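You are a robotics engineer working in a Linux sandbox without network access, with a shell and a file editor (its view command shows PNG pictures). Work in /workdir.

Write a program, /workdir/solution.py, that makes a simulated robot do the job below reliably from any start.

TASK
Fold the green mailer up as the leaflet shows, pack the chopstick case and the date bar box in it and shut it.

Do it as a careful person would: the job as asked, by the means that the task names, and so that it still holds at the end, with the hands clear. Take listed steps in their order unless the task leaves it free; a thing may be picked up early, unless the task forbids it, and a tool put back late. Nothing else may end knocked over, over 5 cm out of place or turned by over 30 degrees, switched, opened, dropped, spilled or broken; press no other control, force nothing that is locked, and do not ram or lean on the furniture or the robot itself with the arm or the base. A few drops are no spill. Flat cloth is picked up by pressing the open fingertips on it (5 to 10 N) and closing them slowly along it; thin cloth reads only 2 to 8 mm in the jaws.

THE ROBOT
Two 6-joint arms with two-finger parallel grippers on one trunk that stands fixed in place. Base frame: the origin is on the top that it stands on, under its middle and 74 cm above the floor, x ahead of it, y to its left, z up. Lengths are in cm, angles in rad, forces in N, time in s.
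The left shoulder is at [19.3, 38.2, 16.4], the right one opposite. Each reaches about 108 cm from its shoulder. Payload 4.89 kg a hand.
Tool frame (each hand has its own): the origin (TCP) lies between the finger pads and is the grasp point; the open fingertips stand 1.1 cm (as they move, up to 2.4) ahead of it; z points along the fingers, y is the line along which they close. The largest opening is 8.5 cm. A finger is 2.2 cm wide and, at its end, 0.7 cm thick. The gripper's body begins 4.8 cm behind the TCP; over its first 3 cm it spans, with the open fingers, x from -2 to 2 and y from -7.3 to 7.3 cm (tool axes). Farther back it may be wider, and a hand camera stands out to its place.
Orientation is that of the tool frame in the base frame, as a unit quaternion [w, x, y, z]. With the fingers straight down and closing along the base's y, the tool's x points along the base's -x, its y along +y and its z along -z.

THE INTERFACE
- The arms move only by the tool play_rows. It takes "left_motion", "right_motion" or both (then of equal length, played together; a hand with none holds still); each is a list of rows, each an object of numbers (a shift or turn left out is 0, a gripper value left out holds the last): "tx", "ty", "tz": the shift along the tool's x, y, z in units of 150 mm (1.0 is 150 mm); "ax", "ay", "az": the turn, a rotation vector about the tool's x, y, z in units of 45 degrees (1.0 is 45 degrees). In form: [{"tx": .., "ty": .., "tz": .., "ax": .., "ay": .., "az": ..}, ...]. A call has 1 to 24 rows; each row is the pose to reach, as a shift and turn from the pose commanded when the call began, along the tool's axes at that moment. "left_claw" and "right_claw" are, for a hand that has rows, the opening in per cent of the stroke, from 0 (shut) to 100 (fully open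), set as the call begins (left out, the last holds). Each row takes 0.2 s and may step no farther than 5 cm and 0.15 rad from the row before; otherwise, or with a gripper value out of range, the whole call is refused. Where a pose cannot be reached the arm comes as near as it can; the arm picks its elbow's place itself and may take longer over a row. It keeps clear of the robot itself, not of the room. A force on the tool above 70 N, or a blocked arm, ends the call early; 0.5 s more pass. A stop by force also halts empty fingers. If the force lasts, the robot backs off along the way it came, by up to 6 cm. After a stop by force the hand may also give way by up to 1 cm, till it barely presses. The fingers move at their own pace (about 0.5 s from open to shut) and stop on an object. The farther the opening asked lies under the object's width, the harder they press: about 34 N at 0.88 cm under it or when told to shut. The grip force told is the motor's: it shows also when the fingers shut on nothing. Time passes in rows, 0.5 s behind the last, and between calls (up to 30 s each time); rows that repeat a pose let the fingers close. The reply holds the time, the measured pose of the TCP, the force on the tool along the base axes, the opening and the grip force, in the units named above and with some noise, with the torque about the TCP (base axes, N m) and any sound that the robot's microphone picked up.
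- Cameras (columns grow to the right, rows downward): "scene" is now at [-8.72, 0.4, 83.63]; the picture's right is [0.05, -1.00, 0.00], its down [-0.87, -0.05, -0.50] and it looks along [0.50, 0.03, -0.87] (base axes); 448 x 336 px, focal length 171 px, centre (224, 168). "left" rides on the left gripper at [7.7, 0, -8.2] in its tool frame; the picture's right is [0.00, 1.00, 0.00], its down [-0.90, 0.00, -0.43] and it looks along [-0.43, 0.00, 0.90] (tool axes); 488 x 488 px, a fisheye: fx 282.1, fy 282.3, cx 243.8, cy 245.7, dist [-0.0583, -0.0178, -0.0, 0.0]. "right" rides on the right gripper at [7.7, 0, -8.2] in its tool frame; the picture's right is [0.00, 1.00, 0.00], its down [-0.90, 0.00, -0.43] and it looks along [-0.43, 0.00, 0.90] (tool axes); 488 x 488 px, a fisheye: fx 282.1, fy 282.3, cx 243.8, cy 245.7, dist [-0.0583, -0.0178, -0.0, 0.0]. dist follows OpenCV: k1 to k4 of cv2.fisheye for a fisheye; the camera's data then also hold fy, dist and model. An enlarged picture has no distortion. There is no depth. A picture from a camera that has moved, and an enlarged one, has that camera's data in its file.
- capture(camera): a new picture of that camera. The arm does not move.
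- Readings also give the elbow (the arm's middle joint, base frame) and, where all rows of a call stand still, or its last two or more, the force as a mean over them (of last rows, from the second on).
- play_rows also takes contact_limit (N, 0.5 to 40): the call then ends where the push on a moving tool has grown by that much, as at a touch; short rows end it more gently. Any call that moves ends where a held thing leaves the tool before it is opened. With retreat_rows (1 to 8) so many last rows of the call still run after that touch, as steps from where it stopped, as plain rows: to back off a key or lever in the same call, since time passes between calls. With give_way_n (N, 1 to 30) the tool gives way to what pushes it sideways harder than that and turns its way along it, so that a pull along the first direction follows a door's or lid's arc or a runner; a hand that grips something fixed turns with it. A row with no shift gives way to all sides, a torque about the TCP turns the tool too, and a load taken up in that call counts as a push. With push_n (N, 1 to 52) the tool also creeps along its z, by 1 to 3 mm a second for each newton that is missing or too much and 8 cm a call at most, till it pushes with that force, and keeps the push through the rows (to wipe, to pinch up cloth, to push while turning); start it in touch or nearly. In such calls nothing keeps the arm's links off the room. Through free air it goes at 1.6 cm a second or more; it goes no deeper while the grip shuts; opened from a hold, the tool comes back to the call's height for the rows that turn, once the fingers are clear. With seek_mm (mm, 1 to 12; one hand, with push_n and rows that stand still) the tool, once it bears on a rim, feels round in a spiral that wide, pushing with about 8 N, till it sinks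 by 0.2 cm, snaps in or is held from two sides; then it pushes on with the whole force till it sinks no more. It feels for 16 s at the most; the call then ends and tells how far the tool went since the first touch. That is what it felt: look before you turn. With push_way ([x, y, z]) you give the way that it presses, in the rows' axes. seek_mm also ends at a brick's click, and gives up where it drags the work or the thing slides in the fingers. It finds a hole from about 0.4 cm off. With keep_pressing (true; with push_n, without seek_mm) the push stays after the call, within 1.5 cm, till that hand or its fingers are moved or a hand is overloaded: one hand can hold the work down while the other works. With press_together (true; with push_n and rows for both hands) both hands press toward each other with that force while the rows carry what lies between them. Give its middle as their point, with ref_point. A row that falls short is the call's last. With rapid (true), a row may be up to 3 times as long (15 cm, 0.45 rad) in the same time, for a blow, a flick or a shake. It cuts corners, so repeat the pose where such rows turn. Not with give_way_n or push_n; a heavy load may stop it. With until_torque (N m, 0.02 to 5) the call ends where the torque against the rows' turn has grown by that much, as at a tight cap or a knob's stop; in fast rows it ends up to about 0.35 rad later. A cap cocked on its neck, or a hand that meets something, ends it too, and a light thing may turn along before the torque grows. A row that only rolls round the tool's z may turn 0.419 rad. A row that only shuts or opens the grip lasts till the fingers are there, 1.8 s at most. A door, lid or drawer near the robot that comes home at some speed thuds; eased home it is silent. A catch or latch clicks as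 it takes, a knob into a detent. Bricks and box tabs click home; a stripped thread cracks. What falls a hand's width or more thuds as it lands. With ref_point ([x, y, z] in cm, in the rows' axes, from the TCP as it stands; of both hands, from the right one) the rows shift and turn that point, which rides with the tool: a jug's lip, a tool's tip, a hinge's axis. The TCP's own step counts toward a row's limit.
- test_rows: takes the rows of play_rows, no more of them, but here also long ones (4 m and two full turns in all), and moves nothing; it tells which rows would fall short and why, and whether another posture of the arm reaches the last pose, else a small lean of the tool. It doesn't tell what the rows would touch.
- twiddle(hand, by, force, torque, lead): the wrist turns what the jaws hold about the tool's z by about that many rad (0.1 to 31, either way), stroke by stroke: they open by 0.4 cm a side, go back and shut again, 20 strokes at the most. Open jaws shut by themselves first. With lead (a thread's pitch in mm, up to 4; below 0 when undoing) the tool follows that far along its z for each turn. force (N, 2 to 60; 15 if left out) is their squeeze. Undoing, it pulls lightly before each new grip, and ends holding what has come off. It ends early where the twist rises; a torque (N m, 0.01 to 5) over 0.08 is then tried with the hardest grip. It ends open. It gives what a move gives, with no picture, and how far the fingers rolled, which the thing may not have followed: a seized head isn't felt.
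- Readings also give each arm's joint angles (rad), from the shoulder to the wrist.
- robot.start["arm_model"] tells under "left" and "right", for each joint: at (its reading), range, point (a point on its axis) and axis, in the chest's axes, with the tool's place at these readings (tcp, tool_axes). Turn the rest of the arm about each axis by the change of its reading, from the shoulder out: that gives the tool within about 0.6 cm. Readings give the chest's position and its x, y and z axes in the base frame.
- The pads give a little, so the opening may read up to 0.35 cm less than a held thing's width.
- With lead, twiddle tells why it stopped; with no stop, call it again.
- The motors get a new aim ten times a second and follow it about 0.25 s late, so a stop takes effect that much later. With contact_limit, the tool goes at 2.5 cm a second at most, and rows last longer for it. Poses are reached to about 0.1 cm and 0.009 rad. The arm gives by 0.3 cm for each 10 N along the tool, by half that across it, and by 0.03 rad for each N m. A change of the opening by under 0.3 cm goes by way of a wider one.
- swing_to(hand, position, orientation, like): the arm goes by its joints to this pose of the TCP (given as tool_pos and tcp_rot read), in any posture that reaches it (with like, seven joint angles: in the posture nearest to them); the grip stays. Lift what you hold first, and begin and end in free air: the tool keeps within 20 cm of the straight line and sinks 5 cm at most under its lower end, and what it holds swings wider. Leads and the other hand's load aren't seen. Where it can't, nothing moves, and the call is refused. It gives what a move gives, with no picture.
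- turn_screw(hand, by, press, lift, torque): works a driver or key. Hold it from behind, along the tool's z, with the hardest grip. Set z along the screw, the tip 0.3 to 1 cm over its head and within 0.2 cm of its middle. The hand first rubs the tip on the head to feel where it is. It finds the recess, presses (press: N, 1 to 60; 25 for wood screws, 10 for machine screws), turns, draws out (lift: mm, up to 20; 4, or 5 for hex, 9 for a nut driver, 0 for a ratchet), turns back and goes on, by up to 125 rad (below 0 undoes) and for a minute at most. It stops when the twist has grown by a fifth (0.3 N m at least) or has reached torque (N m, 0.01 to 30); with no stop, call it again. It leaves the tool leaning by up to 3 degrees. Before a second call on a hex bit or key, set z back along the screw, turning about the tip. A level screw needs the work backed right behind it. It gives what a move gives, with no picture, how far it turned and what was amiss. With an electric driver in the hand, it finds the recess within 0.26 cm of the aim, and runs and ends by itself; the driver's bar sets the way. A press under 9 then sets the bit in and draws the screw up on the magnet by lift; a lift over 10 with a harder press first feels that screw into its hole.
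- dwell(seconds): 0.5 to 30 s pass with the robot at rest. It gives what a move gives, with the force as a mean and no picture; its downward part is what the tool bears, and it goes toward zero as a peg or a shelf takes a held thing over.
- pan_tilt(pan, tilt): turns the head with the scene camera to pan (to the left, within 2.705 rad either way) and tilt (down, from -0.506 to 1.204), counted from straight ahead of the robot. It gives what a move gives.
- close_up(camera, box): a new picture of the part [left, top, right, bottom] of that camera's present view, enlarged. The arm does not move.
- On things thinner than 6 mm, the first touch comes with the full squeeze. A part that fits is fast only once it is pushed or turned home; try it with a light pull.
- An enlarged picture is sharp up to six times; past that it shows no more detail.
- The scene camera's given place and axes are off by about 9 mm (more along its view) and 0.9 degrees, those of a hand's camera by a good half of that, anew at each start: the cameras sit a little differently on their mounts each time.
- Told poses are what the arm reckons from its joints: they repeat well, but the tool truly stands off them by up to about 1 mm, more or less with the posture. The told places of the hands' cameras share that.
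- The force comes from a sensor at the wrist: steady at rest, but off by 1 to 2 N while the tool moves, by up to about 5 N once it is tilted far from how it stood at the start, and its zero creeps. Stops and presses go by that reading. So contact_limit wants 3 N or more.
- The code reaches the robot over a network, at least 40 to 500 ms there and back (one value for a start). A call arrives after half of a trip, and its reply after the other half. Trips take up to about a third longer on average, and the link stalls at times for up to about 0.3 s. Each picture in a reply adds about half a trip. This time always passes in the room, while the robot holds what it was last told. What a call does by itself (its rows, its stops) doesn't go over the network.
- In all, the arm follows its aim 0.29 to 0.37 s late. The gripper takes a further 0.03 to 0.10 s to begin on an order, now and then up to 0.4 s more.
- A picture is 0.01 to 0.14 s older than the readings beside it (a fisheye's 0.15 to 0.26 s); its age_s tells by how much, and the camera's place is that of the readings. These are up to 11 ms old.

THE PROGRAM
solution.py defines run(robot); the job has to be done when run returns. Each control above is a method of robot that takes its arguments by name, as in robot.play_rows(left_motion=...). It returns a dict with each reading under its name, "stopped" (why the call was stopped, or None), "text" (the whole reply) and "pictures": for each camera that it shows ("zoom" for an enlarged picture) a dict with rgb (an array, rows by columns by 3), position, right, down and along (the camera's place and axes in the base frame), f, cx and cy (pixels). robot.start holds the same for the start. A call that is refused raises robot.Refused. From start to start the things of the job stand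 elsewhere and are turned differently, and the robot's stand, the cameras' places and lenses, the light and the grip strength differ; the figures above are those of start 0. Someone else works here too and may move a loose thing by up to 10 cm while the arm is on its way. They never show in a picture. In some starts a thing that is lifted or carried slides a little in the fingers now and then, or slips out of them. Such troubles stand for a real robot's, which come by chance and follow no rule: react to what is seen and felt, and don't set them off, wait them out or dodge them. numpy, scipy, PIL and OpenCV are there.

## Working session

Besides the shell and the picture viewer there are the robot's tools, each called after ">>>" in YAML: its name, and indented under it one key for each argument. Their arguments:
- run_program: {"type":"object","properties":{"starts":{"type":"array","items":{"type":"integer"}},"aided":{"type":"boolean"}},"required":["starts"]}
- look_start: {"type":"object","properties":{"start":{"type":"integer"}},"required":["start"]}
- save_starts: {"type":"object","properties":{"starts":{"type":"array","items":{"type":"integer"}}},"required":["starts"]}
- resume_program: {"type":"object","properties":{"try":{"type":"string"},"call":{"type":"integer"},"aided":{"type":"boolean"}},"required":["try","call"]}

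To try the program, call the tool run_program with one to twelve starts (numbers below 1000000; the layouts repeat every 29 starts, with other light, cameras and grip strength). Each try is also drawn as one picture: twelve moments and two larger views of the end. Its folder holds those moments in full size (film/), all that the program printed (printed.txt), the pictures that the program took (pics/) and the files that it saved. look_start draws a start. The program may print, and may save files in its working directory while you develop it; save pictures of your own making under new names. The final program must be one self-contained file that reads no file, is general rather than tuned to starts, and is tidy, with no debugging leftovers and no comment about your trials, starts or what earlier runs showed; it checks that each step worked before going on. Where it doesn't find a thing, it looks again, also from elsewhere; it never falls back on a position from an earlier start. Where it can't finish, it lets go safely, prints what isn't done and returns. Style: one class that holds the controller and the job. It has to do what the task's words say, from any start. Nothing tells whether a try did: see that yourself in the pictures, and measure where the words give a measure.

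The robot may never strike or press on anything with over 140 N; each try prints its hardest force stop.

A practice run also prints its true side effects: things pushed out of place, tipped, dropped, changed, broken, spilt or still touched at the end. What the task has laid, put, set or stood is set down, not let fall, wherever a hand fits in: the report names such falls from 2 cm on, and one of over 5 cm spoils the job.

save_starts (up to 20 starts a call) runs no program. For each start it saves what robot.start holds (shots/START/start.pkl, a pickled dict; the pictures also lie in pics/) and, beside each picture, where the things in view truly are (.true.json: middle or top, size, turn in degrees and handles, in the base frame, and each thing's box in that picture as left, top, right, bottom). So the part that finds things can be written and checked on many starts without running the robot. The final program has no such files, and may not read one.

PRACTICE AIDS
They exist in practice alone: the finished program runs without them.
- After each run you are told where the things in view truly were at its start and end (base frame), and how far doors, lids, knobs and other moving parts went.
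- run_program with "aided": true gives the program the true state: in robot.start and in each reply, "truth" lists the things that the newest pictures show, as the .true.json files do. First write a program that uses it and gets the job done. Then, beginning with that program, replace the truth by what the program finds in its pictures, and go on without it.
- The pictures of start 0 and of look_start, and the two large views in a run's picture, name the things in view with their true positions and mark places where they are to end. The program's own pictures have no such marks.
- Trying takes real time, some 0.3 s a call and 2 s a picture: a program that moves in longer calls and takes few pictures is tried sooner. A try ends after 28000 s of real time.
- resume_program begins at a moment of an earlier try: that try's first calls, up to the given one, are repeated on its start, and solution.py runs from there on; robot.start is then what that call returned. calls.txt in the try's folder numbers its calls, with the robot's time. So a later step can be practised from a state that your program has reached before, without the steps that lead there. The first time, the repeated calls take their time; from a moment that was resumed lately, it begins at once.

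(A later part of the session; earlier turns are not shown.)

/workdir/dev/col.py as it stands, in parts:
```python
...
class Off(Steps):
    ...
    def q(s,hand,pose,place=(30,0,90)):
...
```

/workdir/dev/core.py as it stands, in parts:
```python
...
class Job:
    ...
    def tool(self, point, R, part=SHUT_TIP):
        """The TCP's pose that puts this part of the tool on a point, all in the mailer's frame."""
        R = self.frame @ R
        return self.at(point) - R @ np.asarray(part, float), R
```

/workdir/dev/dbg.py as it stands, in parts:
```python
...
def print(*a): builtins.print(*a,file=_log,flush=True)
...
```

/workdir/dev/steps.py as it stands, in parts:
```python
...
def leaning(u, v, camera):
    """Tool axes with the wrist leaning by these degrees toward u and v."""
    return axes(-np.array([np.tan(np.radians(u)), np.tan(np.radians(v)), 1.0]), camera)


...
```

```bash
cd /workdir; cat dev/steps.py; cat dev/dbg.py; cat dev/mk.sh; cat dev/last.sh
```

```text
CARD = 0.3
GIVE = 0.035
HALF_U, HALF_V, WALL = 10.33, 6.4, 6.7
U, V = np.array([1.0, 0.0, 0.0]), np.array([0.0, 1.0, 0.0])


class Trouble(Exception):
    """A step did not come out as it should."""


def arc(a, b, step):
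    return np.radians(np.linspace(a, b, int(np.ceil(abs(b - a) / step)) + 1))


def leaning(u, v, camera):
    """Tool axes with the wrist leaning by these degrees toward u and v."""
    return axes(-np.array([np.tan(np.radians(u)), np.tan(np.radians(v)), 1.0]), camera)


class Steps(Job):
    def hand(self, side):
        """The hand on this side (+1 or -1 along u) of the mailer."""
        return HANDS[int(side * np.sin(self.place[2]) < 0)]

    def must(self, done, what):
        if not done:
            raise Trouble(what)

    def run(self, hand, poses, width=None):
        self.must(self.play({hand: list(poses)}, None if width is None else {hand: width}), "a move was cut short")

    def reach(self, hand, pose, height=14.0, width=None):
        self.must(self.hop(hand, pose, height, width), "a move was cut short")

    def wait(self, seconds):
        self.reply = self.robot.dwell(seconds=seconds)

    def push(self, hand):
        return self.frame.T @ self.force(hand)

    def rise(self, hand, height, width=None):
        p, R = self.aim[hand]
        self.run(hand, [(np.r_[p[:2], max(p[2], height)], R)], width)

    def park(self, side):
        self.reach(self.hand(side), self.tool((22 * side, -8, 14), axes(DOWN, side * U)))

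    def hold_down(self, hand, u, v, camera, width, force=26.0, height=14.0):
        R, tip = axes(DOWN, camera), (0, 0, tip_ahead(width))
        self.reach(hand, self.tool((u, v, CARD + 0.6), R, tip), height, width)
        idle = self.push(hand)[2]
        self.must(self.move(hand, self.tool((u, v, CARD - 0.04 * force), R, tip), step=0.28), "the press was cut short")
        self.must(self.push(hand)[2] - idle > 0.6 * force, "nothing is under the holding fingers")

    def pry(self, hand, hinge, out, length, force, top=60, height=14.0):
        """Lift a flat panel by the friction of the shut fingers on its edge."""
        R = axes(DOWN, out)
        at = lambda r, z: self.tool(np.asarray(hinge, float) + out * (r + 1.1) + UP * z, R)
        self.reach(hand, at(length + 0.8, 0.5), height, 0)
        idle, r = self.push(hand) @ out, length - 0.1
        self.run(hand, [at(length + 0.75, 0.25), at(length + 0.6, 0.05), at(length + 0.4, -0.05), at(length + 0.15, -0.05), at(r, -0.05)])
        for _ in range(5):
            missing = force - (self.push(hand) @ out - idle)
            if abs(missing) < 0.15 * force:
                break
            r -= GIVE * missing
            self.run(hand, [at(r, -0.05)])
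        self.must(abs(missing) < 0.3 * force, "the panel's edge was not felt")
        off = r + GIVE * (force - missing) - length
        self.place[:2] += (self.frame @ out)[:2] * off
        r -= off
        self.run(hand, [at(r * np.cos(a), r * np.sin(a) - 0.03) for a in np.radians([2, 5, 9, 14, 20, 27, 35, 43, 51, 60]) * top / 60])
        self.f(hand, 'pried off %.2f' % off)
        a = np.radians(top)
        self.run(hand, [at((length + 0.6) * np.cos(a), (length + 0.6) * np.sin(a)), at(length + 0.7, length * np.sin(a))])

    def handle(self, u, slope=0.0, wall=90.0, camera=-U):
        """The pinch on the front wall, with the base sloping up from the back crease."""
        b, w = np.radians([slope, wall])
        along = np.array([0, -np.cos(w), np.sin(w)])
        return self.tool(np.array([u, HALF_V * (1 - 2 * np.cos(b)), 0.15 + 2 * HALF_V * np.sin(b)]) + 3.85 * along, axes(-along, camera))

    def pinch_front(self, side):
        hand, R = self.hand(side), axes(DOWN, side * U)
        pad = lambda a, gap=0.0: self.tool((4 * side, -HALF_V - WALL * np.cos(a) - 0.15 * np.sin(a) - gap + 2.5, min(WALL * np.sin(a) - 1.1, 4.0)), R, (0, 0, tip_ahead(5)))
        self.reach(hand, pad(np.radians(20), 0.6), 9.0, 5)
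        self.run(hand, [pad(a) for a in arc(20, 70, 8)] + [self.handle(4 * side, camera=side * U)])
        self.run(hand, [self.aim[hand]] * 3, 0)

    def slide(self, side, place, slope=1.5):
        start, poses = self.place.copy(), []
        way = np.asarray(place, float) - start
        n = int(np.ceil(max(np.linalg.norm(way[:2]) / 1.2, abs(way[2]) / 0.04, 1)))
        for k in range(n + 1):
            self.place = start + way * k / n
            poses.append(self.handle(4 * side, slope, camera=side * U))
        self.run(self.hand(side), poses)

    def raise_back(self, side):
        grip, free = self.hand(side), self.hand(-side)
        handle = lambda slope: self.handle(4 * side, slope, camera=side * U)
        self.run(grip, [handle(0)])
        self.hold_down(free, -5.5 * side, 10.4, V, 6)
        self.run(grip, [handle(a) for a in np.linspace(0, 76, 17)]); self.f(grip, 'base up'); self.truth()
        self.wait(3)
        self.run(grip, [handle(a) for a in np.linspace(76, 30, 8)]); self.f(grip, 'base 30')
        self.rise(free, 14); self.truth()
        self.slide(side, self.place + [8.5, 0, 0], 30)
        R = leaning(0, 25, -side * U)
        front = R[:, 1] * np.sign(-R[1, 1])

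        def behind(angle, gap=0.0):
            a = np.radians(angle)
            return self.tool(np.array([-12.6 * side, HALF_V + 16 * np.cos(a) + 0.15 * np.sin(a), 0.15 + 16 * np.sin(a)]) - front * (0.75 + gap), R)
        self.reach(free, behind(16, 3.2), 20, 0)
        self.run(grip, [handle(a) for a in np.linspace(30, 0, 8)]); self.f(grip, 'base 0'); self.truth()
        self.run(free, [behind(16, g) for g in (2, 1, 0)]); self.f(free, 'behind')
        lid = np.linspace(16, 90, 18)
        slopes = np.interp(lid, [16, 30, 45, 65, 90], [0, 10, 25, 38, 45])
        self.must(self.play({free: [behind(a) for a in lid], grip: [handle(a) for a in slopes]}), "a move was cut short")
        self.f(grip, 'V'); self.f(free); self.truth()
        self.wait(6)
        self.run(grip, [handle(a) for a in np.linspace(45, 1.5, 8)])
        self.run(free, [behind(a) for a in np.linspace(90, 52, 6)]); self.truth()
        p, R = self.aim[free]
        self.run(free, [(p + self.frame @ U * -9 * side, R)])

    def fold_front(self, side):
        hand, R = self.hand(side), axes(DOWN, -V)
        self.run(hand, [self.handle(4 * side, camera=side * U)])
        self.hold_down(self.hand(-side), -5 * side, 3, -V, 6, 26)
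        self.run(hand, [self.aim[hand]] * 2, 5)

        def against(a):
            if a <= np.pi / 2:
                return self.tool((6 * side, -HALF_V - WALL * np.cos(a) - 0.15 * np.sin(a) - 1.1, WALL * np.sin(a) - 1.0), R)
            return self.tool((6 * side, -HALF_V - 5.7 * np.cos(a) - 0.15 * np.sin(a) - 1.1, 0.15 + 5.7 * np.sin(a) - 0.15 * np.cos(a)), R)
        self.reach(hand, against(np.radians(22)), 11, 0)
        self.run(hand, [against(a) for a in arc(22, 144, 10)]); self.f(hand, 'over'); self.truth()
        self.wait(8)
        self.run(hand, [against(a) for a in arc(144, 60, 15)])

    def tuck_ear(self, side, end):
        """Sweep an ear (end: -1 front, +1 back) round its crease till it lies against its wall."""
        hand = self.hand(side)
        turns = [0, 30, 60, 90, 120, 145, 170]
        if end < 0:
            keys = [[84, 84, 84, 82, 76, 68, 64], [4.6] * 7, [0, 8, 15, 22, 25, 18, 10], [35, 33, 22, 5, -8, -18, -15]]
        else:
            keys = [[84, 84, 84, 80, 72, 62, 56], [5.2, 5, 4.8, 4.6, 4.6, 4.6, 4.6], [27, 28, 28, 25, 25, 18, 10], [-20, -18, -14, -8, -10, -18, -15]]

        def finger(turn, gap=0.0):
            wall, radius, lean_u, lean_v = (np.interp(turn, turns, k) for k in keys)
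            a, t = np.radians([wall, turn])
            up, inward = np.array([0, end * np.cos(a), np.sin(a)]), np.array([0, -end * np.sin(a), np.cos(a)])
            back = side * U * np.sin(t) - inward * np.cos(t)
            point = np.array([10 * side, HALF_V * end, 0.15]) + radius * (side * U * np.cos(t) + inward * np.sin(t))
            point += up * max(1.4 - point[2], 0.3) / up[2]
            R = leaning(side * lean_u, end * lean_v, side * U)
            return self.tool(point + back * (0.15 + 1.1 * abs(back @ R[:, 0]) + 0.75 * abs(back @ R[:, 1]) + gap), R)
        p, R = finger(0, 3.4 if end > 0 else 2.6)
        outside = self.tool((18.5 * side, 10.8, 2), leaning(10 * side, -20, side * U)) if end > 0 else (p + self.frame @ (V * -1.5 + UP * 0.6), R)
        self.reach(hand, outside, 12, 0)
        self.run(hand, [(p + UP * 0.6, R), finger(0, 1)] + [finger(t) for t in np.linspace(0, 160, 14)])
        self.wait(3)
        R = leaning(side * 12, 0, side * U)
        self.run(hand, [finger(145), self.tool((5.4 * side, 1.8 * end, 2), R), self.tool((4.4 * side, 0.5 * end, 2), R), self.tool((5.5 * side, 0, 9), R)])

    def against(self, hinge, out, length, angle):
        """The shut fingers, upright, against a panel that stands at this angle."""
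        a = np.radians(angle)
        r, z = (length * np.cos(a), length * np.sin(a) - 1) if angle <= 90 else ((length - 1) * np.cos(a), 0.15 + (length - 1) * np.sin(a) - 0.4 * np.cos(a))
        return self.tool(np.asarray(hinge, float) + out * (r + 0.15 * np.sin(a) + 1.1) + UP * z, axes(DOWN, out))

    def raise_side(self, side):
        hand, out = self.hand(side), side * U
        self.pry(hand, 17.72 * out, out, 6.6, 9, height=12)
        inner = lambda angle: self.against(17.72 * out, out, 6.6, angle)
        self.run(hand, [inner(a) for a in np.linspace(18, 180, 18)])
        self.wait(3)
        self.run(hand, [inner(a) for a in np.linspace(180, 70, 6)])
        self.pry(hand, HALF_U * out, out, 7.5, 7, height=0)
        outer = lambda angle: self.against(HALF_U * out, out, 7.4, angle)
        self.run(hand, [outer(a) for a in np.linspace(20, 89, 8)]); self.f(hand, 'outer'); self.truth(hand)
        self.wait(2)
        self.run(hand, [self.tool(out * 19 + UP * 6.5, axes(DOWN, out))]); self.truth(hand)

    def nudge_front(self, side):
        hand, R = self.hand(side), axes(DOWN, -V)
        at = lambda v: self.tool((6 * side, v - 1.25, 4.6), R)
        self.reach(hand, at(-10.2), 12, 0)
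        self.run(hand, [at(v) for v in (-9, -8, -7.2, -6.6, -6.2, -6.2, -6.2, -6.2, -6.2, -7, -8)])

    def hold_back_wall(self, side, rest=62.0):
        hand = self.hand(side)

        def ear(wall, back=0.0):
            a = np.radians(wall)
            up, inward = np.array([0, np.cos(a), np.sin(a)]), np.array([0, -np.sin(a), np.cos(a)])
            R = leaning(0, 76 - wall, -V)
            return self.tool(np.array([10 * side, HALF_V, 0.15]) + 4.0 * inward + 0.15 * up - back * R[:, 2], R)
        self.reach(hand, ear(rest, 7), 14, 3)
        self.run(hand, [ear(rest, 3.5), ear(rest)])
        self.run(hand, [ear(rest)] * 3, 0); self.f(hand, 'ear pinched')
        idle = self.push(hand)[2]
        self.run(hand, [ear(a) for a in np.linspace(rest, 86, 7)] + [ear(86, -d) for d in (0.3, 0.6, 0.9)]); self.f(hand, 'ear up'); self.truth()

    def roll_side(self, side):
        hand = self.hand(side)

        def straddle(u, z, lean, width, forward=16):
            """The outer finger's tip at u and z."""
            R = spin(U, np.radians(forward)) @ leaning(side * lean, 0, -V)
            return self.tool((side * u, 2.7, z), R, (0, side * np.sign(R[0, 1]) * width / 2, tip_ahead(width)))

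        def raising(angle):
            a = np.radians(angle)
            return straddle(HALF_U + 5.7 * np.cos(a) + 0.15 * np.sin(a), 0.15 + 5.7 * np.sin(a), 14, 8.5)
        self.reach(hand, straddle(17.2, 3.4, 10, 8.5), 16, 8.5)
        self.run(hand, [raising(a) for a in (35, 45, 55, 65, 75, 83)] + [straddle(10.85, 6.1, 30, 8.5)])
        for width in (7.3, 6.1, 4.9):
            self.run(hand, [straddle(10.85, 6.1, 30, width)], width)
        self.run(hand, [straddle(10.75, z, lean, 4.9) for z, lean in ((6.0, 24), (5.8, 18), (5.4, 12), (4.8, 7), (4.2, 3), (3.6, 0))]); self.f(hand, 'down'); self.truth(hand)
        for width in (3.9, 2.9, 1.9, 1.0):
            self.run(hand, [straddle(10.55, 3.6, 0, width)], max(width - 1, 0))
        self.f(hand, 'shut'); self.truth(hand)
        self.run(hand, [straddle(10.9, 3.6, 0, 1.8)] * 2 + [straddle(10.9, z, 0, 1.8, lean) for z, lean in ((3.5, 25), (3.3, 34), (3.1, 42))], 1.8)
        self.run(hand, [straddle(10.5, 3.1, 0, 1, 42)] * 3, 0.9); self.f(hand, 'leant'); self.truth(hand)
        for z in (2.5, 2.0, 1.6, 1.2, 0.8):
            self.run(hand, [straddle(10.5, z, 0, 1, 42)] * 2); self.f(hand, 'pushed'); self.truth(hand)
            if self.push(hand)[2] > 40 or 'heard' in self.reply: break
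        for w in (1.4, 0, 1.4):
            if 'heard' in self.reply: break
            self.run(hand, [self.aim[hand]] * 3, w); self.f(hand, 'w'); self.truth(hand)
        p, R = self.aim[hand]
        self.run(hand, [(p - R[:, 2] * d, R) for d in (0, 0, 0.5, 1, 2, 5, 9)], 2.5); self.truth(hand)

import os, builtins, pickle
np.set_printoptions(precision=2,suppress=True,linewidth=200)
_log=open('log.txt','w')
def print(*a): builtins.print(*a,file=_log,flush=True)
START=int(os.getcwd().split('start')[-1].split('_')[0]) if 'start' in os.getcwd() else -1
class Dbg(Steps):
    def __init__(s,robot):
        if 'chest position' not in robot.start: robot.start.update(robot.dwell(seconds=0.5))
        super().__init__(robot)
        if s.model is None: s.model=ARM
        s.T={}
    def note(s,stopped,short):
        if stopped and 'changed by as much' not in stopped: print('STOP',stopped[:110])
        for k,v in s.reply.items():
            if 'out of reach' in k or 'sound' in k or 'hear' in k or 'micro' in k: print('  !!',k[:30],str(v)[:200])
        known=('clock','stopped','text','pictures','truth','chest','head pan','heard')
        for k,v in s.reply.items():
            if not k.startswith(('left_','right_','left joints','right joints')+known) and 'out of reach' not in k and 'sound' not in k: print('  ??',k[:60],str(v)[:200])
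    def truth(s,cam='scene',tag=''):
        r=s.robot.capture(camera=cam); T={t['name'].replace('green mailer ',''):t for t in r.get('truth',[])}; s.T=T
        m=T.get('green mailer')
        print('  t=%.0f'%s.reply['clock'],tag,'M',(m['centre'],m['yaw'],m['tilt']) if m else None,{''.join(w[0] for w in n.split()) if ' ' in n else n:t['now'] for n,t in sorted(T.items()) if 'now' in t and abs(t['now'])>0.9})
        return T
    def setM(s,x,y,yaw): s.place=np.array([x,y,np.radians(yaw)],float)
    def sync(s,cam='scene'):
        m=s.truth(cam)['green mailer']; print('  est',s.place[:2],np.degrees(s.place[2])); s.setM(*m['centre'][:2],m['yaw'])
    def f(s,h,tag=''):
        p,R=s.pose(h); w=s.reply[h+'_gripper_width']
        print(tag,h[0],'tip',s.local(p+R[:,2]*tip_ahead(w)),'err',s.frame.T@(p-s.aim[h][0]),'F',s.frame.T@s.force(h),'w',w)
    def above(s,h,pose,z): return (np.r_[pose[0][:2],max(z,pose[0][2])],pose[1])
    def home(s):
        s.play({h:s.over(h,(np.array([42,36*k,26.]),axes(DOWN,(0,k,0))),26) for h,k in zip(HANDS,(1,-1))},{'left':0,'right':0})
    def must(s,done,what):
        if not done:
            print('FAILED',what); s.f('left'); s.f('right'); s.truth('scene'); raise Trouble(what)
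ARM={'left': {'at': [-1.29085, -0.35099, 0.0, 2.09056, 1.73992, 1.5708, -1.29085], 'range': [[-2.96706, 2.96706], [-1.65806, 1.95477], [0.0, 0.0], [0.03491, 2.86234], [-1.15192, 4.76475], [-2.96706, 2.96706], [-3.05433, 3.05433]], 'point': [[6.0, 42.0, 0.0], [19.26, 38.19, 0.0], [19.26, 38.19, 0.0], [2.64, 27.76, 39.91], [13.31, 64.9, 33.33], [25.52, 61.39, 33.33], [28.28, 71.01, 23.33]], 'axis': [[0.0, 0.0, -1.0], [-0.9611, 0.2763, 0.0], [0.0, 0.0, 0.0], [-0.9611, 0.2763, 0.0], [0.9611, -0.2763, 0.0], [0.2763, 0.9611, 0.0003], [-0.0002, -0.0003, 1.0]], 'slides': [False, False, False, False, False, False, False], 'tcp': [28.29, 71.01, 9.13], 'tool_axes': [[-1.0, -0.0001, -0.0002], [-0.0001, 1.0, 0.0003], [0.0002, 0.0003, -1.0]]}, 'right': {'at': [0.06056, 0.14678, 0.0, 1.64602, 1.79245, 1.57062, 0.06091], 'range': [[-2.96706, 2.96706], [-1.65806, 1.95477], [0.0, 0.0], [0.03491, 2.86234], [-1.15192, 4.76475], [-2.96706, 2.96706], [-3.05433, 3.05433]], 'point': [[6.0, -42.0, 0.0], [5.16, -28.23, 0.0], [5.16, -28.23, 0.0], [12.16, -40.92, 42.05], [50.33, -38.61, 33.41], [49.56, -25.93, 33.41], [59.54, -25.32, 23.41]], 'axis': [[0.0, 0.0, 1.0], [-0.0606, 0.9982, 0.0], [0.0, 0.0, 0.0], [-0.0606, 0.9982, 0.0], [0.0606, -0.9982, 0.0], [-0.9982, -0.0606, 0.0004], [-0.0004, 0.0001, -1.0]], 'slides': [False, False, False, False, False, False, False], 'tcp': [59.53, -25.32, 9.21], 'tool_axes': [[-1.0, 0.0002, 0.0004], [0.0002, 1.0, 0.0001], [-0.0004, 0.0001, -1.0]]}}

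def run(robot):
    try: main(Dbg(robot),robot)
    except Trouble: pass
cd /workdir; cat dev/core.py dev/steps.py dev/dbg.py - > solution.py; python3 -c "import ast;ast.parse(open('solution.py').read())"; date +%T
cd /workdir; date +%T; for D in $(ls -d runs/*/ | tail -${1:-1}); do echo $D; f=$(find $D -name log.txt); cut -c1-${2:-220} $f; tail -1 $D/calls.txt; done
```

```bash
cd /workdir; cat dev/col.py; cat dev/vis.py; cat tmp/mont.py
```

```text
import numpy as np, cv2
exec(open('/workdir/dev/core.py').read()); exec(open('/workdir/dev/steps.py').read())
def T(axis,pt,deg):
    R=spin(axis,np.radians(deg)); M=np.eye(4); M[:3,:3]=R; p=np.array([*pt,0.15]); M[:3,3]=p-R@p; return M
def panels(fw=0,bw=0,lid=0,flap=0,fe=(0,0),be=(0,0),ow=(0,0),wt=(0,0),iw=(0,0),wing=(0,0)):
    rect=lambda a,b,c,d:[(a,c),(b,c),(b,d),(a,d)]
    P={'base':(np.eye(4),rect(-10.33,10.33,-6.4,6.4))}
    F=T((-1,0,0),(0,-6.4),fw); B=T((1,0,0),(0,6.4),bw); L=B@T((1,0,0),(0,13.1),lid); K=L@T((1,0,0),(0,25.6),flap)
    P['fw']=(F,rect(-10,10,-13.1,-6.4)); P['bw']=(B,rect(-10,10,6.4,13.1)); P['lid']=(L,rect(-9.2,9.2,13.1,25.6))
    P['flap']=(K,[(-8.8,25.6),(8.8,25.6),(8.8,30),(8.1,31.1),(7,31.7),(-7,31.7),(-8.1,31.1),(-8.8,30)])
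    for k,s in enumerate((-1,1)):
        n='-+'[k]; ax=(0,-s,0); m=lambda L,e=1:[(s*a,e*b) for a,b in L]
        ear=[(10,6.7),(15.95,6.7),(15.95,11.4),(13.6,12.7),(10,12.9)]
        P['fe'+n]=(F@T(ax,(s*10,0),fe[k]),m(ear,-1)); P['be'+n]=(B@T(ax,(s*10,0),be[k]),m(ear))
        O=T(ax,(s*10.33,0),ow[k]); W=O@T(ax,(s*17.03,0),wt[k]); I=W@T(ax,(s*17.72,0),iw[k])
        P['ow'+n]=(O,m(rect(10.33,17.03,-6.55,6.55))); P['wt'+n]=(W,m(rect(17.03,17.72,-6.4,6.4))); P['iw'+n]=(I,m([(17.72,-6.15),(24.3,-5.9),(24.3,5.9),(17.72,6.15)]))
        P['wing'+n]=(L@T(ax,(s*9.2,0),wing[k]),m([(9.2,13.4),(11,14.1),(12.6,15.5),(13.8,17),(14.8,18.7),(14.8,23),(9.4,24.9),(9.2,24.9)]))
    return P
def gripper(w):
    ta=tip_ahead(w); G={}
    def slab(poly,hx,step=0.3):
        pts=[]
        for a,b in zip(poly,poly[1:]+poly[:1]):
            n=int(np.ceil(np.hypot(*np.subtract(b,a))/step))+1; pts+=list(np.linspace(a,b,n))
        pts=np.array(pts); return np.array([(x,s*y,z) for y,z in pts for x in np.linspace(-hx,hx,5) for s in (1,-1)])
    def bar(a,b,r):
        a,b=np.array(a),np.array(b); t=unit(b-a); n=np.array([-t[1],t[0]])
        return [tuple(p) for p in (a+n*r,b+n*r,b+(t+n)*r*.7,b+t*r,b+(t-n)*r*.7,b-n*r,a-n*r,a-(t+n)*r*.7,a-t*r,a-(t-n)*r*.7)]
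    h=w/2; k=w/8.5; drv=(5.6+0.65*np.sqrt(k),2.4-8.8-2.3*k)
    G['pad']=slab([(h,ta),(h+.75,ta),(h+1.25,ta-3.75),(h,ta-3.75)],1.1)
    G['fol']=slab([(h+.1,ta-3.75),(h+1.25,ta-3.75),(h+2.75,ta-4.4),(h+3.15,ta-5.1),(h+.2,ta-5.0)],1.35)
    G['knk']=slab(bar((h+.8,ta-4.55),(1.32,2.4-10.15),.6),1.95)
    G['cpl']=slab(bar((h+2.55,ta-5.1),drv,.75),1.35)
    G['palm']=slab([(0,-6.3),(2,-6.3),(4.3,-8),(4.3,-10.5),(0,-10.5)],2.0,.5)
    G['body']=np.array([(3.8*np.cos(a),3.8*np.sin(a),z) for a in np.arange(0,6.28,.26) for z in np.arange(-9.6,-30,-.8)])
    c=np.linspace(-1.45,1.45,4); al=np.array([-.43,0,.9]); dn=np.array([-.9,0,-.43])
    G['cam']=np.array([np.array([7.7,y,-8.2])+al*(a-1.7)+dn*b for a in c for b in c for y in c]+[(x,0,-10.5-(7.5-x)*.55) for x in np.arange(3.8,7.5,.5)])
    G['box']=np.array([(x,y,z) for x in (-3.3,-4.4,-5.5) for y in (-1.5,0,1.5) for z in np.linspace(-8.3,-12.4,6)])
    return G
def pdist(M,poly,X):
    q=(X-M[:3,3])@M[:3,:3]; poly=np.array(poly,float); d=np.full(len(q),1e9); ins=np.zeros(len(q),bool)
    for a,b in zip(poly,np.roll(poly,-1,0)):
        e=b-a; t=np.clip((q[:,:2]-a)@e/(e@e+1e-12),0,1); d=np.minimum(d,np.linalg.norm(q[:,:2]-a-t[:,None]*e,axis=1))
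        ins^=((a[1]>q[:,1])!=(b[1]>q[:,1]))&(q[:,0]<a[0]+(q[:,1]-a[1])*e[0]/(e[1]+1e-12))
    h=np.abs(q[:,2]-.15)-.15
    return np.where(ins,h,np.hypot(d,np.maximum(h,0)))
def world(pose,w): return {n:g@pose[1].T+pose[0] for n,g in gripper(w).items()}
def check(pose,w,P,lim=0.4,other=None,skip=()):
    out=[]; G=world(pose,w)
    for n,X in G.items():
        if X[:,2].min()<lim and n!='pad': out.append('%s/table %.1f'%(n,X[:,2].min()))
        for m,(M,poly) in P.items():
            if n+'/'+m in skip: continue
            d=pdist(M,poly,X).min()
            if d<lim: out.append('%s/%s %.2f'%(n,m,d))
    if other is not None:
        from scipy.spatial import cKDTree
        O=np.vstack(list(world(*other).values())); t=cKDTree(O)
        d,n=min((t.query(X)[0].min(),n) for n,X in G.items())
        if d<2: out.append('%s/OTHER %.1f'%(n,d))
    return ', '.join(out)
exec([l for l in open('/workdir/dev/dbg.py') if l.startswith('ARM=')][0])
class Off(Steps):
    def __init__(s): s.place=np.zeros(3); s.model=ARM; s.chest=np.array([0,0,16.41])
    def q(s,hand,pose,place=(30,0,90)):
        "joint 6 and wrist radius for a pose given in the mailer's frame"
        Z=spin(UP,np.radians(place[2])); P=(Z@pose[0]+[*place[:2],0],Z@pose[1]); k=1 if hand=='left' else -1
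        q=np.array([0.4,0.1,0,2.0,2.1,1.571,0.4-1.571]); cur=s.forward(hand,q)[:2]
        for p in line(cur,P): q=s.inverse(hand,p,q)
        f=s.forward(hand,q); p,R,pts,ax=f
        def seg(X,a,c):
            t=np.clip((X-a)@(c-a)/((c-a)@(c-a)),0,1); return np.linalg.norm(X-a-t[:,None]*(c-a),axis=1).min()
        L=lambda a,b:np.linspace(a,b,8); sh=pts[1]; c=np.array([6,42*k,sh[2]]); el=pts[3]; el2=el+(sh-c)-((el-c)@ax[1])*ax[1]; foot=np.array([6,42*k,0.]); grip=L(pts[6],p-R[:,2]*5)
        m=min(seg(L(pts[5],pts[6]),sh,el2)-14.2,seg(grip,c,sh)-12.5,seg((p+R@[7.7,0,-9])[None],c,sh)-10.1,seg(grip,foot,foot+[0,0,8])-20.1,seg(pts[4][None],foot,foot+[0,0,18])-14.4)
        return 'q6 %4.0f m %4.1f'%(np.degrees(q[6]),m)+('' if np.linalg.norm(f[0]-P[0])<.2 else ' MISS')
    def arm(s,hand,pose,P,place=(30,0,90)):
        "least distance of the wrist links (r 4) to the panels"
        Z=spin(UP,np.radians(place[2])); o=np.array([*place[:2],0]); W=(Z@pose[0]+o,Z@pose[1])
        q=np.array([0.4,0.1,0,2.0,2.1,1.571,0.4-1.571]); cur=s.forward(hand,q)[:2]
        for p in line(cur,W): q=s.inverse(hand,p,q)
        p,R,pts,ax=s.forward(hand,q); k=pts[6]-R[:,2]*10
        a=unit(pts[5]-pts[4]); c=unit(k-pts[5])
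        X=np.vstack([np.linspace(pts[4]-2*a,pts[5],12),np.linspace(pts[5]-c,k+c,10),np.linspace(k-R[:,2]*2,pts[6],10),np.linspace(pts[4],pts[3],20)])
        mast=np.linalg.norm(np.vstack([X,p])[:,:2],axis=1).min()
        X=(X-o)@Z; d,n=min((pdist(M,poly,X).min()-4,n) for n,(M,poly) in P.items())
        return 'arm/%s %.1f mast %.0f'%(n,d,mast)
import numpy as np, cv2, json
from PIL import Image
def load(f):
    c=json.load(open(f.replace('.png','.json'))); c={k:(np.array(v) if isinstance(v,list) else v) for k,v in c.items()}
    c['rgb']=np.array(Image.open(f).convert('RGB')); return c
def project(c,P):
    d=np.asarray(P,float)-c['position']; x,y,z=d@c['right'],d@c['down'],d@c['along']
    if c.get('model')=='fisheye':
        r=np.hypot(x,y)+1e-9; t=np.arctan2(r,z); k=c['dist']; td=t*(1+k[0]*t**2+k[1]*t**4+k[2]*t**6+k[3]*t**8)
        td=np.where(t<1.25,td,9)
        return np.stack([c['f']*td*x/r+c['cx'],c['fy']*td*y/r+c['cy']],-1)
    z=np.where(z>1e-3,z,1e-3)
    return np.stack([c['f']*x/z+c['cx'],c['f']*y/z+c['cy']],-1)
def ortho(c,cen,yaw,ur,vr,s=20,z=0.3):
    u=np.arange(ur[0],ur[1],1/s); v=np.arange(vr[1],vr[0],-1/s); U,V=np.meshgrid(u,v); a=np.radians(yaw)
    P=np.stack([cen[0]+U*np.cos(a)-V*np.sin(a),cen[1]+U*np.sin(a)+V*np.cos(a),U*0+z],-1)
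    p=project(c,P).astype(np.float32)
    return cv2.remap(c['rgb'],p[...,0],p[...,1],cv2.INTER_CUBIC)
def grid(im,ur,vr,s,step=2):
    im=im.copy(); o=im.copy()
    for u in range(int(np.ceil(ur[0]/step))*step,int(ur[1])+1,step):
        x=int((u-ur[0])*s); cv2.line(o,(x,0),(x,im.shape[0]),(255,255,255),1); cv2.putText(im,str(u),(x+2,12),0,0.4,(255,255,0),1)
    for v in range(int(np.ceil(vr[0]/step))*step,int(vr[1])+1,step):
        y=int((vr[1]-v)*s); cv2.line(o,(0,y),(im.shape[1],y),(255,255,255),1); cv2.putText(im,str(v),(2,y-2),0,0.4,(255,255,0),1)
    return cv2.addWeighted(im,0.85,o,0.15,0)
import sys, numpy as np
from PIL import Image, ImageDraw
def mont(files, out, cols, scale=1.0, labels=None):
    ims=[Image.open(f).convert('RGB') if isinstance(f,str) else Image.fromarray(f) for f in files]
    ims=[i.resize((int(i.width*scale),int(i.height*scale)),Image.LANCZOS) for i in ims]
    w=max(i.width for i in ims);h=max(i.height for i in ims)
    rows=(len(ims)+cols-1)//cols
    M=Image.new('RGB',(w*cols,h*rows))
    d=ImageDraw.Draw(M)
    for k,i in enumerate(ims):
        M.paste(i,((k%cols)*w,(k//cols)*h))
        d.text(((k%cols)*w+3,(k//cols)*h+3),labels[k] if labels else (files[k][-28:] if isinstance(files[k],str) else str(k)),fill=(255,255,0))
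    M.save(out)
if __name__=='__main__':
    mont(sys.argv[4:],sys.argv[1],int(sys.argv[2]),float(sys.argv[3]))
```

View /workdir/start0/pics/000_scene.png

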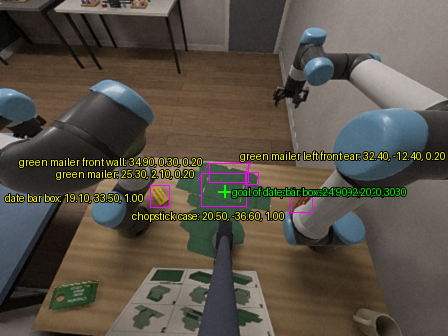

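```bash
cd /workdir; ls runs | tail -8; ls runs/031_start0 runs/031_start0/film | head -60; tail -60 runs/031_start0/calls.txt | cut -c1-150; bash dev/last.sh 1 200 | tail -40; tail -30 solution.py | cut -c1-200
```

```text
024_start29
025_start0
026_start0
027_start0
028_start0
029_start0
030_start0
031_start0
runs/031_start0:
calls.txt
film
film.png
log.txt
pics
printed.txt
solution.py

runs/031_start0/film:
00_221s.png
01_221s.png
02_221s.png
03_221s.png
04_231s.png
05_245s.png
06_259s.png
07_272s.png
08_276s.png
09_276s.png
10_284s.png
11_284s.png
97 202.0 s dwell
98 204.5 s play_rows
99 204.6 s capture
100 208.2 s play_rows
101 208.3 s capture
102 210.1 s play_rows
103 210.2 s capture
104 214.1 s play_rows
105 217.0 s play_rows
106 220.6 s play_rows
107 220.6 s capture
108 220.8 s capture
109 222.0 s play_rows
110 225.9 s play_rows
111 227.0 s play_rows
112 228.7 s play_rows
113 231.3 s play_rows
114 231.5 s capture
115 235.2 s play_rows
116 237.6 s play_rows
117 238.5 s play_rows
118 240.0 s play_rows
119 241.5 s play_rows
120 243.4 s play_rows
121 243.5 s capture
122 245.0 s play_rows
123 246.5 s play_rows
124 248.0 s play_rows
125 249.5 s play_rows
126 249.6 s capture
127 251.9 s play_rows
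128 253.4 s play_rows
129 253.5 s capture
130 254.7 s play_rows
131 254.8 s capture
132 256.0 s play_rows
133 256.1 s capture
134 257.2 s play_rows
135 257.4 s capture
136 258.6 s play_rows
137 259.5 s play_rows
138 259.6 s capture
139 262.0 s play_rows
140 262.1 s capture
141 265.8 s play_rows
142 267.1 s play_rows
143 268.4 s play_rows
144 271.5 s play_rows
145 271.6 s capture
146 274.0 s play_rows
147 275.9 s play_rows
148 276.0 s capture
149 277.7 s play_rows
150 279.4 s play_rows
151 280.3 s play_rows
152 281.2 s play_rows
153 282.1 s play_rows
154 283.0 s play_rows
155 283.9 s play_rows
156 284.1 s capture
15:45:31
runs/031_start0/
  t=221  M ([29.9, -0.1, 0.2], 90.0, 0) {'bw': 62.5, 'fw': 83.5, 'lbe': 86.1, 'lfe': 92.0, 'rbe': 86.9, 'riw': 87.0, 'rwt': 10.9}
  est [0. 0.] 0.0
STOP stopped in row 3 (right hand): the held thing left the tool; the commanded pose is now the measured one
ear pinched r tip [-10.04   2.91   2.21] err [-0.04 -0.02  0.06] F [0.6 0.5 0.1] w 0.29
ear up r tip [-9.97  2.4   0.43] err [ 0.03 -0.18  0.74] F [-3.6  2.5 23.4] w 0.29
  t=231  M ([29.6, 0.0, 0.2], 91.0, 0) {'bw': 88.5, 'fw': 83.3, 'lbe': 89.4, 'lfe': 91.9, 'riw': 86.9, 'rlw': 1.2, 'rwt': 10.9}
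down l tip [8.29 2.69 3.64] err [ 0.   -0.    0.04] F [ 1.  -0.4  0.7] w 4.9
  t=243  M ([29.6, 0.0, 0.2], 91.0, 0) {'bw': 88.6, 'lbe': 89.4, 'lfe': 91.9, 'rfe': 90.3, 'riw': 120.0, 'rlw': 1.2, 'row': 88.1, 'rwt': 14.4}
shut l tip [10.01  2.66  3.57] err [-0.04 -0.02 -0.03] F [ 0.1 -0.5 -1.2] w 0.94
  t=250  M ([29.6, -0.1, 0.2], 91.0, 0) {'bw': 88.7, 'lbe': 89.4, 'lfe': 91.9, 'rfe': 90.0, 'riw': 122.3, 'rlw': 1.2, 'row': 90.4, 'rwt': 57.1}
leant l tip [9.97 2.71 3.14] err [-0.03  0.01  0.04] F [-0.7  0.1  1.4] w 1.12
  t=253  M ([29.6, 0.0, 0.2], 91.0, 0) {'bw': 88.7, 'lbe': 89.4, 'lfe': 91.9, 'rfe': 90.0, 'riw': 122.7, 'rlw': 1.2, 'row': 90.4, 'rwt': 53.9}
pushed l tip [10.01  2.66  2.72] err [ 0.01 -0.04  0.22] F [0.7 0.5 9. ] w 1.08
  t=255  M ([29.6, 0.0, 0.2], 91.0, 0) {'bw': 88.7, 'lbe': 89.4, 'lfe': 91.9, 'rfe': 90.0, 'riw': 121.1, 'rlw': 1.2, 'row': 90.4, 'rwt': 56.8}
pushed l tip [10.03  2.55  2.51] err [ 0.02 -0.11  0.54] F [ 4.9  5.2 20.9] w 1.01
  t=256  M ([29.6, 0.0, 0.2], 91.0, 0) {'bw': 88.7, 'lbe': 89.4, 'lfe': 91.9, 'rfe': 90.0, 'riw': 118.2, 'rlw': 1.2, 'row': 90.4, 'rwt': 60.4}
pushed l tip [10.03  2.47  2.35] err [ 0.02 -0.17  0.8 ] F [ 3.   5.7 29.5] w 1.04
  t=257  M ([29.6, 0.0, 0.2], 91.0, 0) {'bw': 88.7, 'lbe': 89.3, 'lfe': 91.9, 'rfe': 89.7, 'riw': 109.4, 'rlw': 1.2, 'row': 89.9, 'rwt': 69.3}
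STOP stopped in row 2 (left hand): the held thing left the tool; the commanded pose is now the measured one
  !! heard click, click
pushed l tip [10.    2.53  2.21] err [-0.01 -0.12  1.05] F [ 3.4  8.5 44.4] w 1.04
  t=260  M ([29.6, 0.0, 0.2], 91.0, 0) {'bw': 88.3, 'lbe': 89.2, 'lfe': 91.9, 'rfe': 89.6, 'riw': 97.9, 'rlw': 1.2, 'row': 89.8, 'rwt': 82.4}
  t=262  M ([29.8, -0.1, 0.2], 90.0, 0) {'bw': 88.2, 'fw': 84.4, 'lbe': 89.7, 'lfe': 91.9, 'rfe': 89.5, 'riw': 92.7, 'row': 89.6, 'rwt': 86.7}
  t=272  M ([29.7, -0.1, 0.2], 90.0, 0) {'fw': 84.4, 'lbe': 89.4, 'lfe': 91.9, 'rfe': 89.5, 'riw': 92.7, 'rlw': 1.2, 'row': 89.6, 'rwt': 86.7}
  est [29.9 -0.1] 90.0
  ?? the left forearm leant on something, up to 27 N 
  t=276  M ([29.5, -0.5, 0.2], 91.0, 0) {'bw': 88.1, 'fw': 84.4, 'lbe': 89.4, 'lfe': 91.8, 'lid': -2.0, 'rfe': 89.5, 'riw': 92.7, 'rlw': 1.2, 'row': 89.6, 'rwt': 86.7}
FAILED the panel's edge was not felt
 l tip [ 4.45 -0.06  0.27] err [-0.04 -0.09  0.89] F [ 4.2  0.8 25.8] w 4.28
 r tip [-23.79  -0.27   0.72] err [ 0.03 -0.25  0.77] F [-0.2 -0.   0.3] w 0.0
  t=284  M ([29.5, -0.5, 0.2], 91.0, 0) {'bw': 88.0, 'fw': 84.4, 'lbe': 89.4, 'lfe': 91.8, 'lid': -1.8, 'rfe': 89.5, 'riw': 92.7, 'row': 89.6, 'rwt': 86.7}
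156 284.1 s capture
    def truth(s,cam='scene',tag=''):
        r=s.robot.capture(camera=cam); T={t['name'].replace('green mailer ',''):t for t in r.get('truth',[])}; s.T=T
        m=T.get('green mailer')
        print('  t=%.0f'%s.reply['clock'],tag,'M',(m['centre'],m['yaw'],m['tilt']) if m else None,{''.join(w[0] for w in n.split()) if ' ' in n else n:t['now'] for n,t in sorted(T.items()) if 'now' in
        return T
    def setM(s,x,y,yaw): s.place=np.array([x,y,np.radians(yaw)],float)
    def sync(s,cam='scene'):
        m=s.truth(cam)['green mailer']; print('  est',s.place[:2],np.degrees(s.place[2])); s.setM(*m['centre'][:2],m['yaw'])
    def f(s,h,tag=''):
        p,R=s.pose(h); w=s.reply[h+'_gripper_width']
        print(tag,h[0],'tip',s.local(p+R[:,2]*tip_ahead(w)),'err',s.frame.T@(p-s.aim[h][0]),'F',s.frame.T@s.force(h),'w',w)
    def above(s,h,pose,z): return (np.r_[pose[0][:2],max(z,pose[0][2])],pose[1])
    def home(s):
        s.play({h:s.over(h,(np.array([42,36*k,26.]),axes(DOWN,(0,k,0))),26) for h,k in zip(HANDS,(1,-1))},{'left':0,'right':0})
    def must(s,done,what):
        if not done:
            print('FAILED',what); s.f('left'); s.f('right'); s.truth('scene'); raise Trouble(what)
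ARM={'left': {'at': [-1.29085, -0.35099, 0.0, 2.09056, 1.73992, 1.5708, -1.29085], 'range': [[-2.96706, 2.96706], [-1.65806, 1.95477], [0.0, 0.0], [0.03491, 2.86234], [-1.15192, 4.76475], [-2.96706, 2

def run(robot):
    try: main(Dbg(robot),robot)
    except Trouble: pass
def main(b,robot):
    b.sync()
    b.hold_back_wall(-1)
    b.roll_side(1); b.park(1)
    if b.T['right wall top']['now']<70: return
    b.run('right',[b.aim['right']]*2,2.5); b.rise('right',14); b.park(-1); b.sync()
    b.hold_down('left',4.5,0,U,4,24); b.truth()
    b.raise_side(-1); b.roll_side(-1); b.park(-1); b.park(1); b.truth()
```

View /workdir/runs/031_start0/film.png

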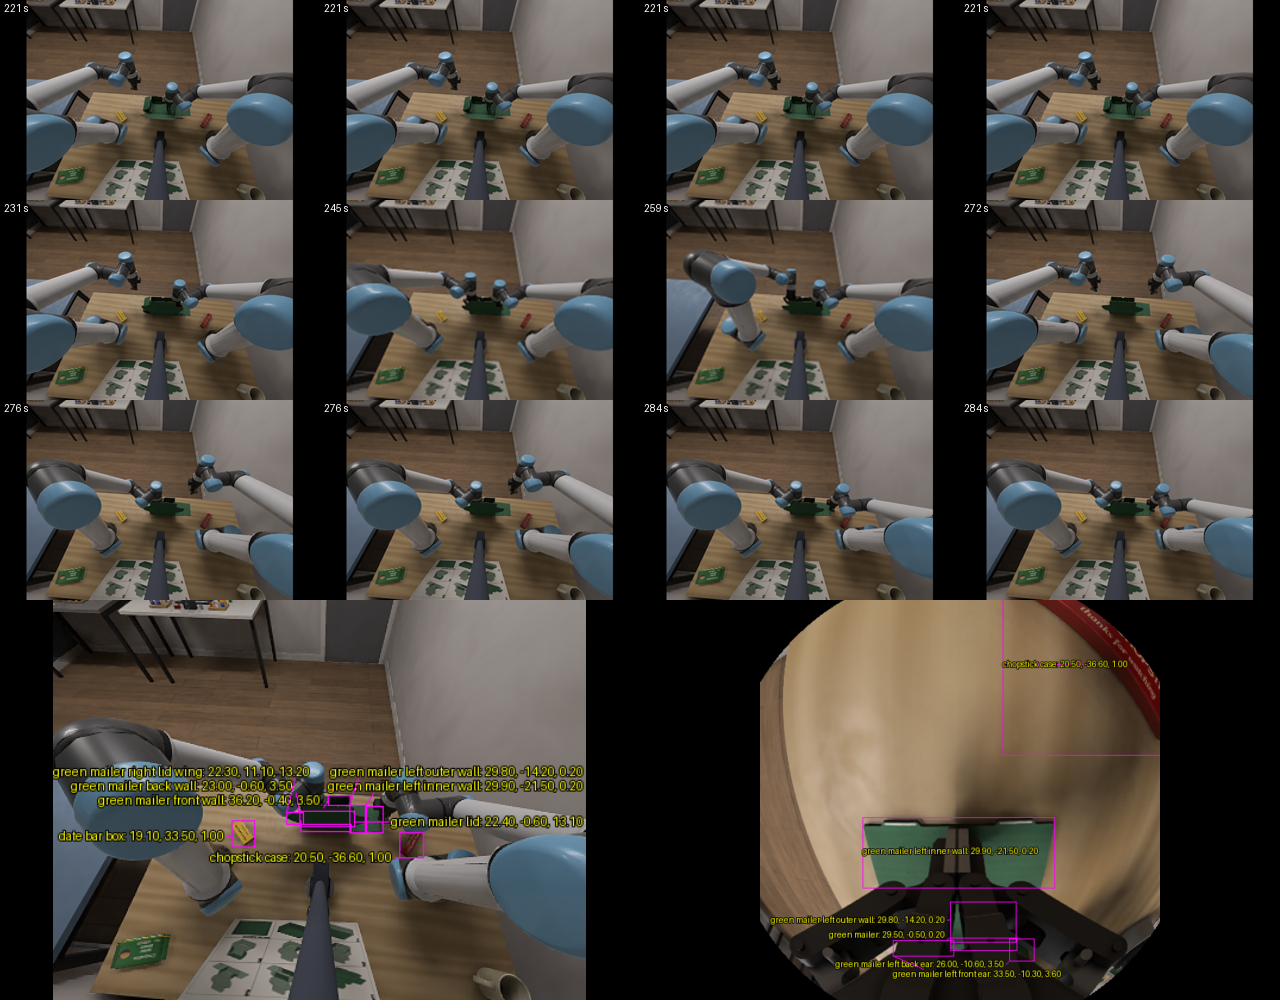

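```bash
cd /workdir; cat > tmp/e6.py <<'E'
exec(open('dev/col.py').read())
o=Off()
for place in [(30,0,90),(30,3,90),(30,6,90),(32,0,90)]:
  for lean in (0,-10,-20):
    print(place,lean,[o.q(h,o.tool((s*u,0,0),leaning(0,lean,s*U)),place) for h,s in(('left',1),('right',-1)) for u in (26.3,23.8)])
E
python3 tmp/e6.py; grep -n "pried\|raise_side" runs/02[5-6]_start0/log.txt | head; sed -n 1,200p runs/026_start0/log.txt | cut -c1-200 | tail -30
```

```text
(30, 0, 90) 0 ['q6  -85 m  2.8', 'q6  -79 m  4.0', 'q6  -85 m  2.8', 'q6  -79 m  4.0']
(30, 0, 90) -10 ['q6  -86 m  6.8', 'q6  -81 m  7.8', 'q6  -86 m  6.8', 'q6  -81 m  7.8']
(30, 0, 90) -20 ['q6  -86 m 10.5', 'q6  -82 m 11.3', 'q6  -86 m 10.5', 'q6  -82 m 11.3']
(30, 3, 90) 0 ['q6  -92 m  1.5', 'q6  -86 m  2.5', 'q6  -78 m  4.3', 'q6  -73 m  5.6']
(30, 3, 90) -10 ['q6  -91 m  5.7', 'q6  -87 m  6.6', 'q6  -80 m  8.0', 'q6  -76 m  9.2']
(30, 3, 90) -20 ['q6  -91 m  9.3', 'q6  -87 m 10.3', 'q6  -82 m 11.5', 'q6  -78 m 12.5']
(30, 6, 90) 0 ['q6  -99 m  0.4', 'q6  -93 m  1.3', 'q6  -72 m  5.9', 'q6  -68 m  7.3']
(30, 6, 90) -10 ['q6  -98 m  4.8', 'q6  -92 m  5.6', 'q6  -75 m  9.4', 'q6  -71 m 10.6']
(30, 6, 90) -20 ['q6  -96 m  8.1', 'q6  -92 m  9.1', 'q6  -77 m 12.7', 'q6  -74 m 13.7']
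(32, 0, 90) 0 ['q6  -85 m  4.2', 'q6  -80 m  5.4', 'q6  -85 m  4.2', 'q6  -80 m  5.4']
(32, 0, 90) -10 ['q6  -86 m  8.2', 'q6  -82 m  9.2', 'q6  -86 m  8.2', 'q6  -81 m  9.2']
(32, 0, 90) -20 ['q6  -87 m 11.9', 'q6  -83 m 12.7', 'q6  -87 m 11.9', 'q6  -83 m 12.7']
runs/025_start0/log.txt:14:pried off -0.01 l tip [22.07 -0.07  5.68] err [ 0.07 -0.06  0.23] F [ 6.1 -0.1  5.5] w 0.0
runs/026_start0/log.txt:10:pried off -0.12 l tip [22.06  0.02  5.42] err [ 0.08  0.01 -0.02] F [ 2.2 -0.3  0.5] w 0.0
  t=208  M ([29.9, -0.1, 0.2], 90.0, 0) {'bw': 62.5, 'fw': 75.1, 'lbe': 86.1, 'lfe': 92.0, 'rbe': 90.8, 'rfe': 92.2, 'riw': 87.0, 'rlw': 1.3, 'row': 90.0, 'rwt': 11.0}
  t=210  M ([29.9, -0.1, 0.2], 90.0, 0) {'bw': 62.5, 'fw': 75.1, 'lbe': 86.1, 'lfe': 92.0, 'rbe': 86.9, 'riw': 87.0, 'rlw': 1.3, 'row': 43.3, 'rwt': 11.0}
  t=221  M ([29.9, -0.1, 0.2], 90.0, 0) {'bw': 62.5, 'fw': 83.5, 'lbe': 86.1, 'lfe': 92.0, 'rbe': 86.9, 'riw': 87.0, 'rwt': 10.9}
STOP stopped in row 3 (right hand): the held thing left the tool; the commanded pose is now the measured one
ear pinched r tip [-9.98  4.98  4.45] err [ 0.02  0.02 -0.01] F [ 0.4  0.6 -0.2] w 0.32
ear up r tip [-9.95  2.84  3.17] err [0.05 0.02 0.19] F [-1.   2.3  6. ] w 0.29
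  t=231  M ([29.8, 0.0, 0.2], 92.0, 0) {'bw': 92.1, 'fw': 83.2, 'lbe': 88.4, 'lfe': 91.9, 'riw': 87.0, 'rlw': 1.2, 'rwt': 10.9}
ear press r tip [-9.94  2.84  3.15] err [ 0.05 -0.01  0.65] F [-0.4  5.6 22.8] w 0.29
  t=232  M ([29.8, 0.0, 0.2], 92.0, 0) {'bw': 92.1, 'fw': 83.2, 'lbe': 88.4, 'lfe': 91.9, 'riw': 87.0, 'rlw': 1.2, 'rwt': 10.9}
half l tip [11.06 -0.72  6.19] err [ 0.05 -0.01  0.34] F [ 4.3  1.3 11. ] w 4.75
  t=237  M ([29.9, 0.0, 0.2], 92.0, 0) {'bw': 92.1, 'lbe': 88.4, 'lfe': 91.9, 'rbe': 88.9, 'rfe': 125.5, 'riw': 104.3, 'rlw': 1.2, 'row': 66.6, 'rwt': 12.3}
STOP stopped in row 3 (left hand): the held thing left the tool; the commanded pose is now the measured one
raised l tip [ 8.64 -0.78  5.89] err [ 0.21 -0.08  0.07] F [ 7.8 -1.9 -0.2] w 4.61
  t=239  M ([29.9, -0.4, 0.2], 91.0, 0) {'bw': 91.8, 'lbe': 90.2, 'lfe': 91.9, 'rbe': 89.4, 'rfe': 92.2, 'riw': 106.4, 'row': 82.9, 'rwt': 9.4}
down l tip [ 8.33 -0.77  4.35] err [ 0.02 -0.07  0.78] F [ 6.3  0.7 19. ] w 4.93
  t=241  M ([30.1, -0.4, 0.2], 90.0, 0) {'fw': 84.4, 'lbe': 90.6, 'lfe': 91.8, 'rbe': 89.4, 'rfe': 88.7, 'riw': 121.6, 'rlw': 3.6, 'row': 85.4, 'rwt': 7.8}
w l tip [ 8.51 -0.8   4.25] err [-0.18 -0.1   0.68] F [-4.1  0.7 15.8] w 4.21
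  t=243  M ([30.1, -0.4, 0.2], 90.0, 0) {'bw': 91.1, 'lbe': 90.7, 'lfe': 91.8, 'rbe': 89.4, 'rfe': 89.0, 'riw': 128.8, 'rlw': 7.7, 'row': 86.5, 'rwt': 2.9}
w l tip [ 8.77 -0.82  4.27] err [-0.35 -0.11  0.66] F [-8.3  0.4 13.3] w 3.85
  t=244  M ([30.1, -0.2, 0.2], 91.0, 0) {'bw': 90.9, 'lbe': 89.7, 'lfe': 91.8, 'rbe': 89.4, 'rfe': 89.1, 'riw': 132.0, 'rlw': 10.0, 'row': 87.1, 'rwt': 1.4}
w l tip [ 9.12 -0.79  4.26] err [-0.45 -0.09  0.64] F [-11.2   0.3  13.1] w 3.49
  t=246  M ([30.1, 0.0, 0.2], 91.0, 0) {'bw': 90.4, 'lbe': 88.6, 'lfe': 91.8, 'rbe': 89.5, 'rfe': 89.3, 'riw': 134.9, 'rlw': 13.7, 'row': 87.9, 'rwt': 1.2}
w l tip [ 9.46 -0.73  4.22] err [-0.52 -0.03  0.63] F [-16.4   2.6  13.3] w 3.1
  t=247  M ([30.2, 0.2, 0.2], 91.0, 0) {'bw': 89.9, 'lbe': 87.5, 'lfe': 91.8, 'rbe': 89.5, 'rfe': 89.4, 'riw': 137.9, 'rlw': 17.8, 'row': 88.8, 'rwt': 1.9}
shut l tip [ 9.91 -0.7   3.88] err [-0.12 -0.    0.38] F [-1.5  1.7  9.7] w 1.58
  t=250  M ([30.2, 0.0, 0.2], 91.0, 0) {'bw': 89.4, 'lbe': 88.1, 'lfe': 91.8, 'rbe': 90.2, 'rfe': 90.0, 'riw': 132.8, 'rlw': 4.8, 'row': 90.5, 'rwt': 32.6}
pushed l tip [10.1  -0.75  3.39] err [ 0.05 -0.05  0.79] F [ 6.9  1.5 21.5] w 0.94
  t=252  M ([30.2, -0.1, 0.2], 91.0, 0) {'bw': 89.5, 'lbe': 88.9, 'lfe': 91.8, 'rbe': 90.0, 'rfe': 90.0, 'riw': 121.1, 'rlw': 4.8, 'row': 90.4, 'rwt': 58.4}
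  t=254  M ([30.1, -0.2, 0.2], 91.0, 0) {'bw': 89.7, 'lbe': 89.0, 'lfe': 91.8, 'rbe': 89.5, 'rfe': 89.4, 'riw': 117.1, 'rlw': 4.8, 'row': 88.8, 'rwt': 36.5}
  t=255  M ([30.1, -0.2, 0.2], 91.0, 0) {'bw': 89.9, 'lbe': 88.9, 'lfe': 91.8, 'lid': -2.7, 'rfe': 86.9, 'riw': 90.0, 'rlw': 4.8, 'rwt': 25.6}
```

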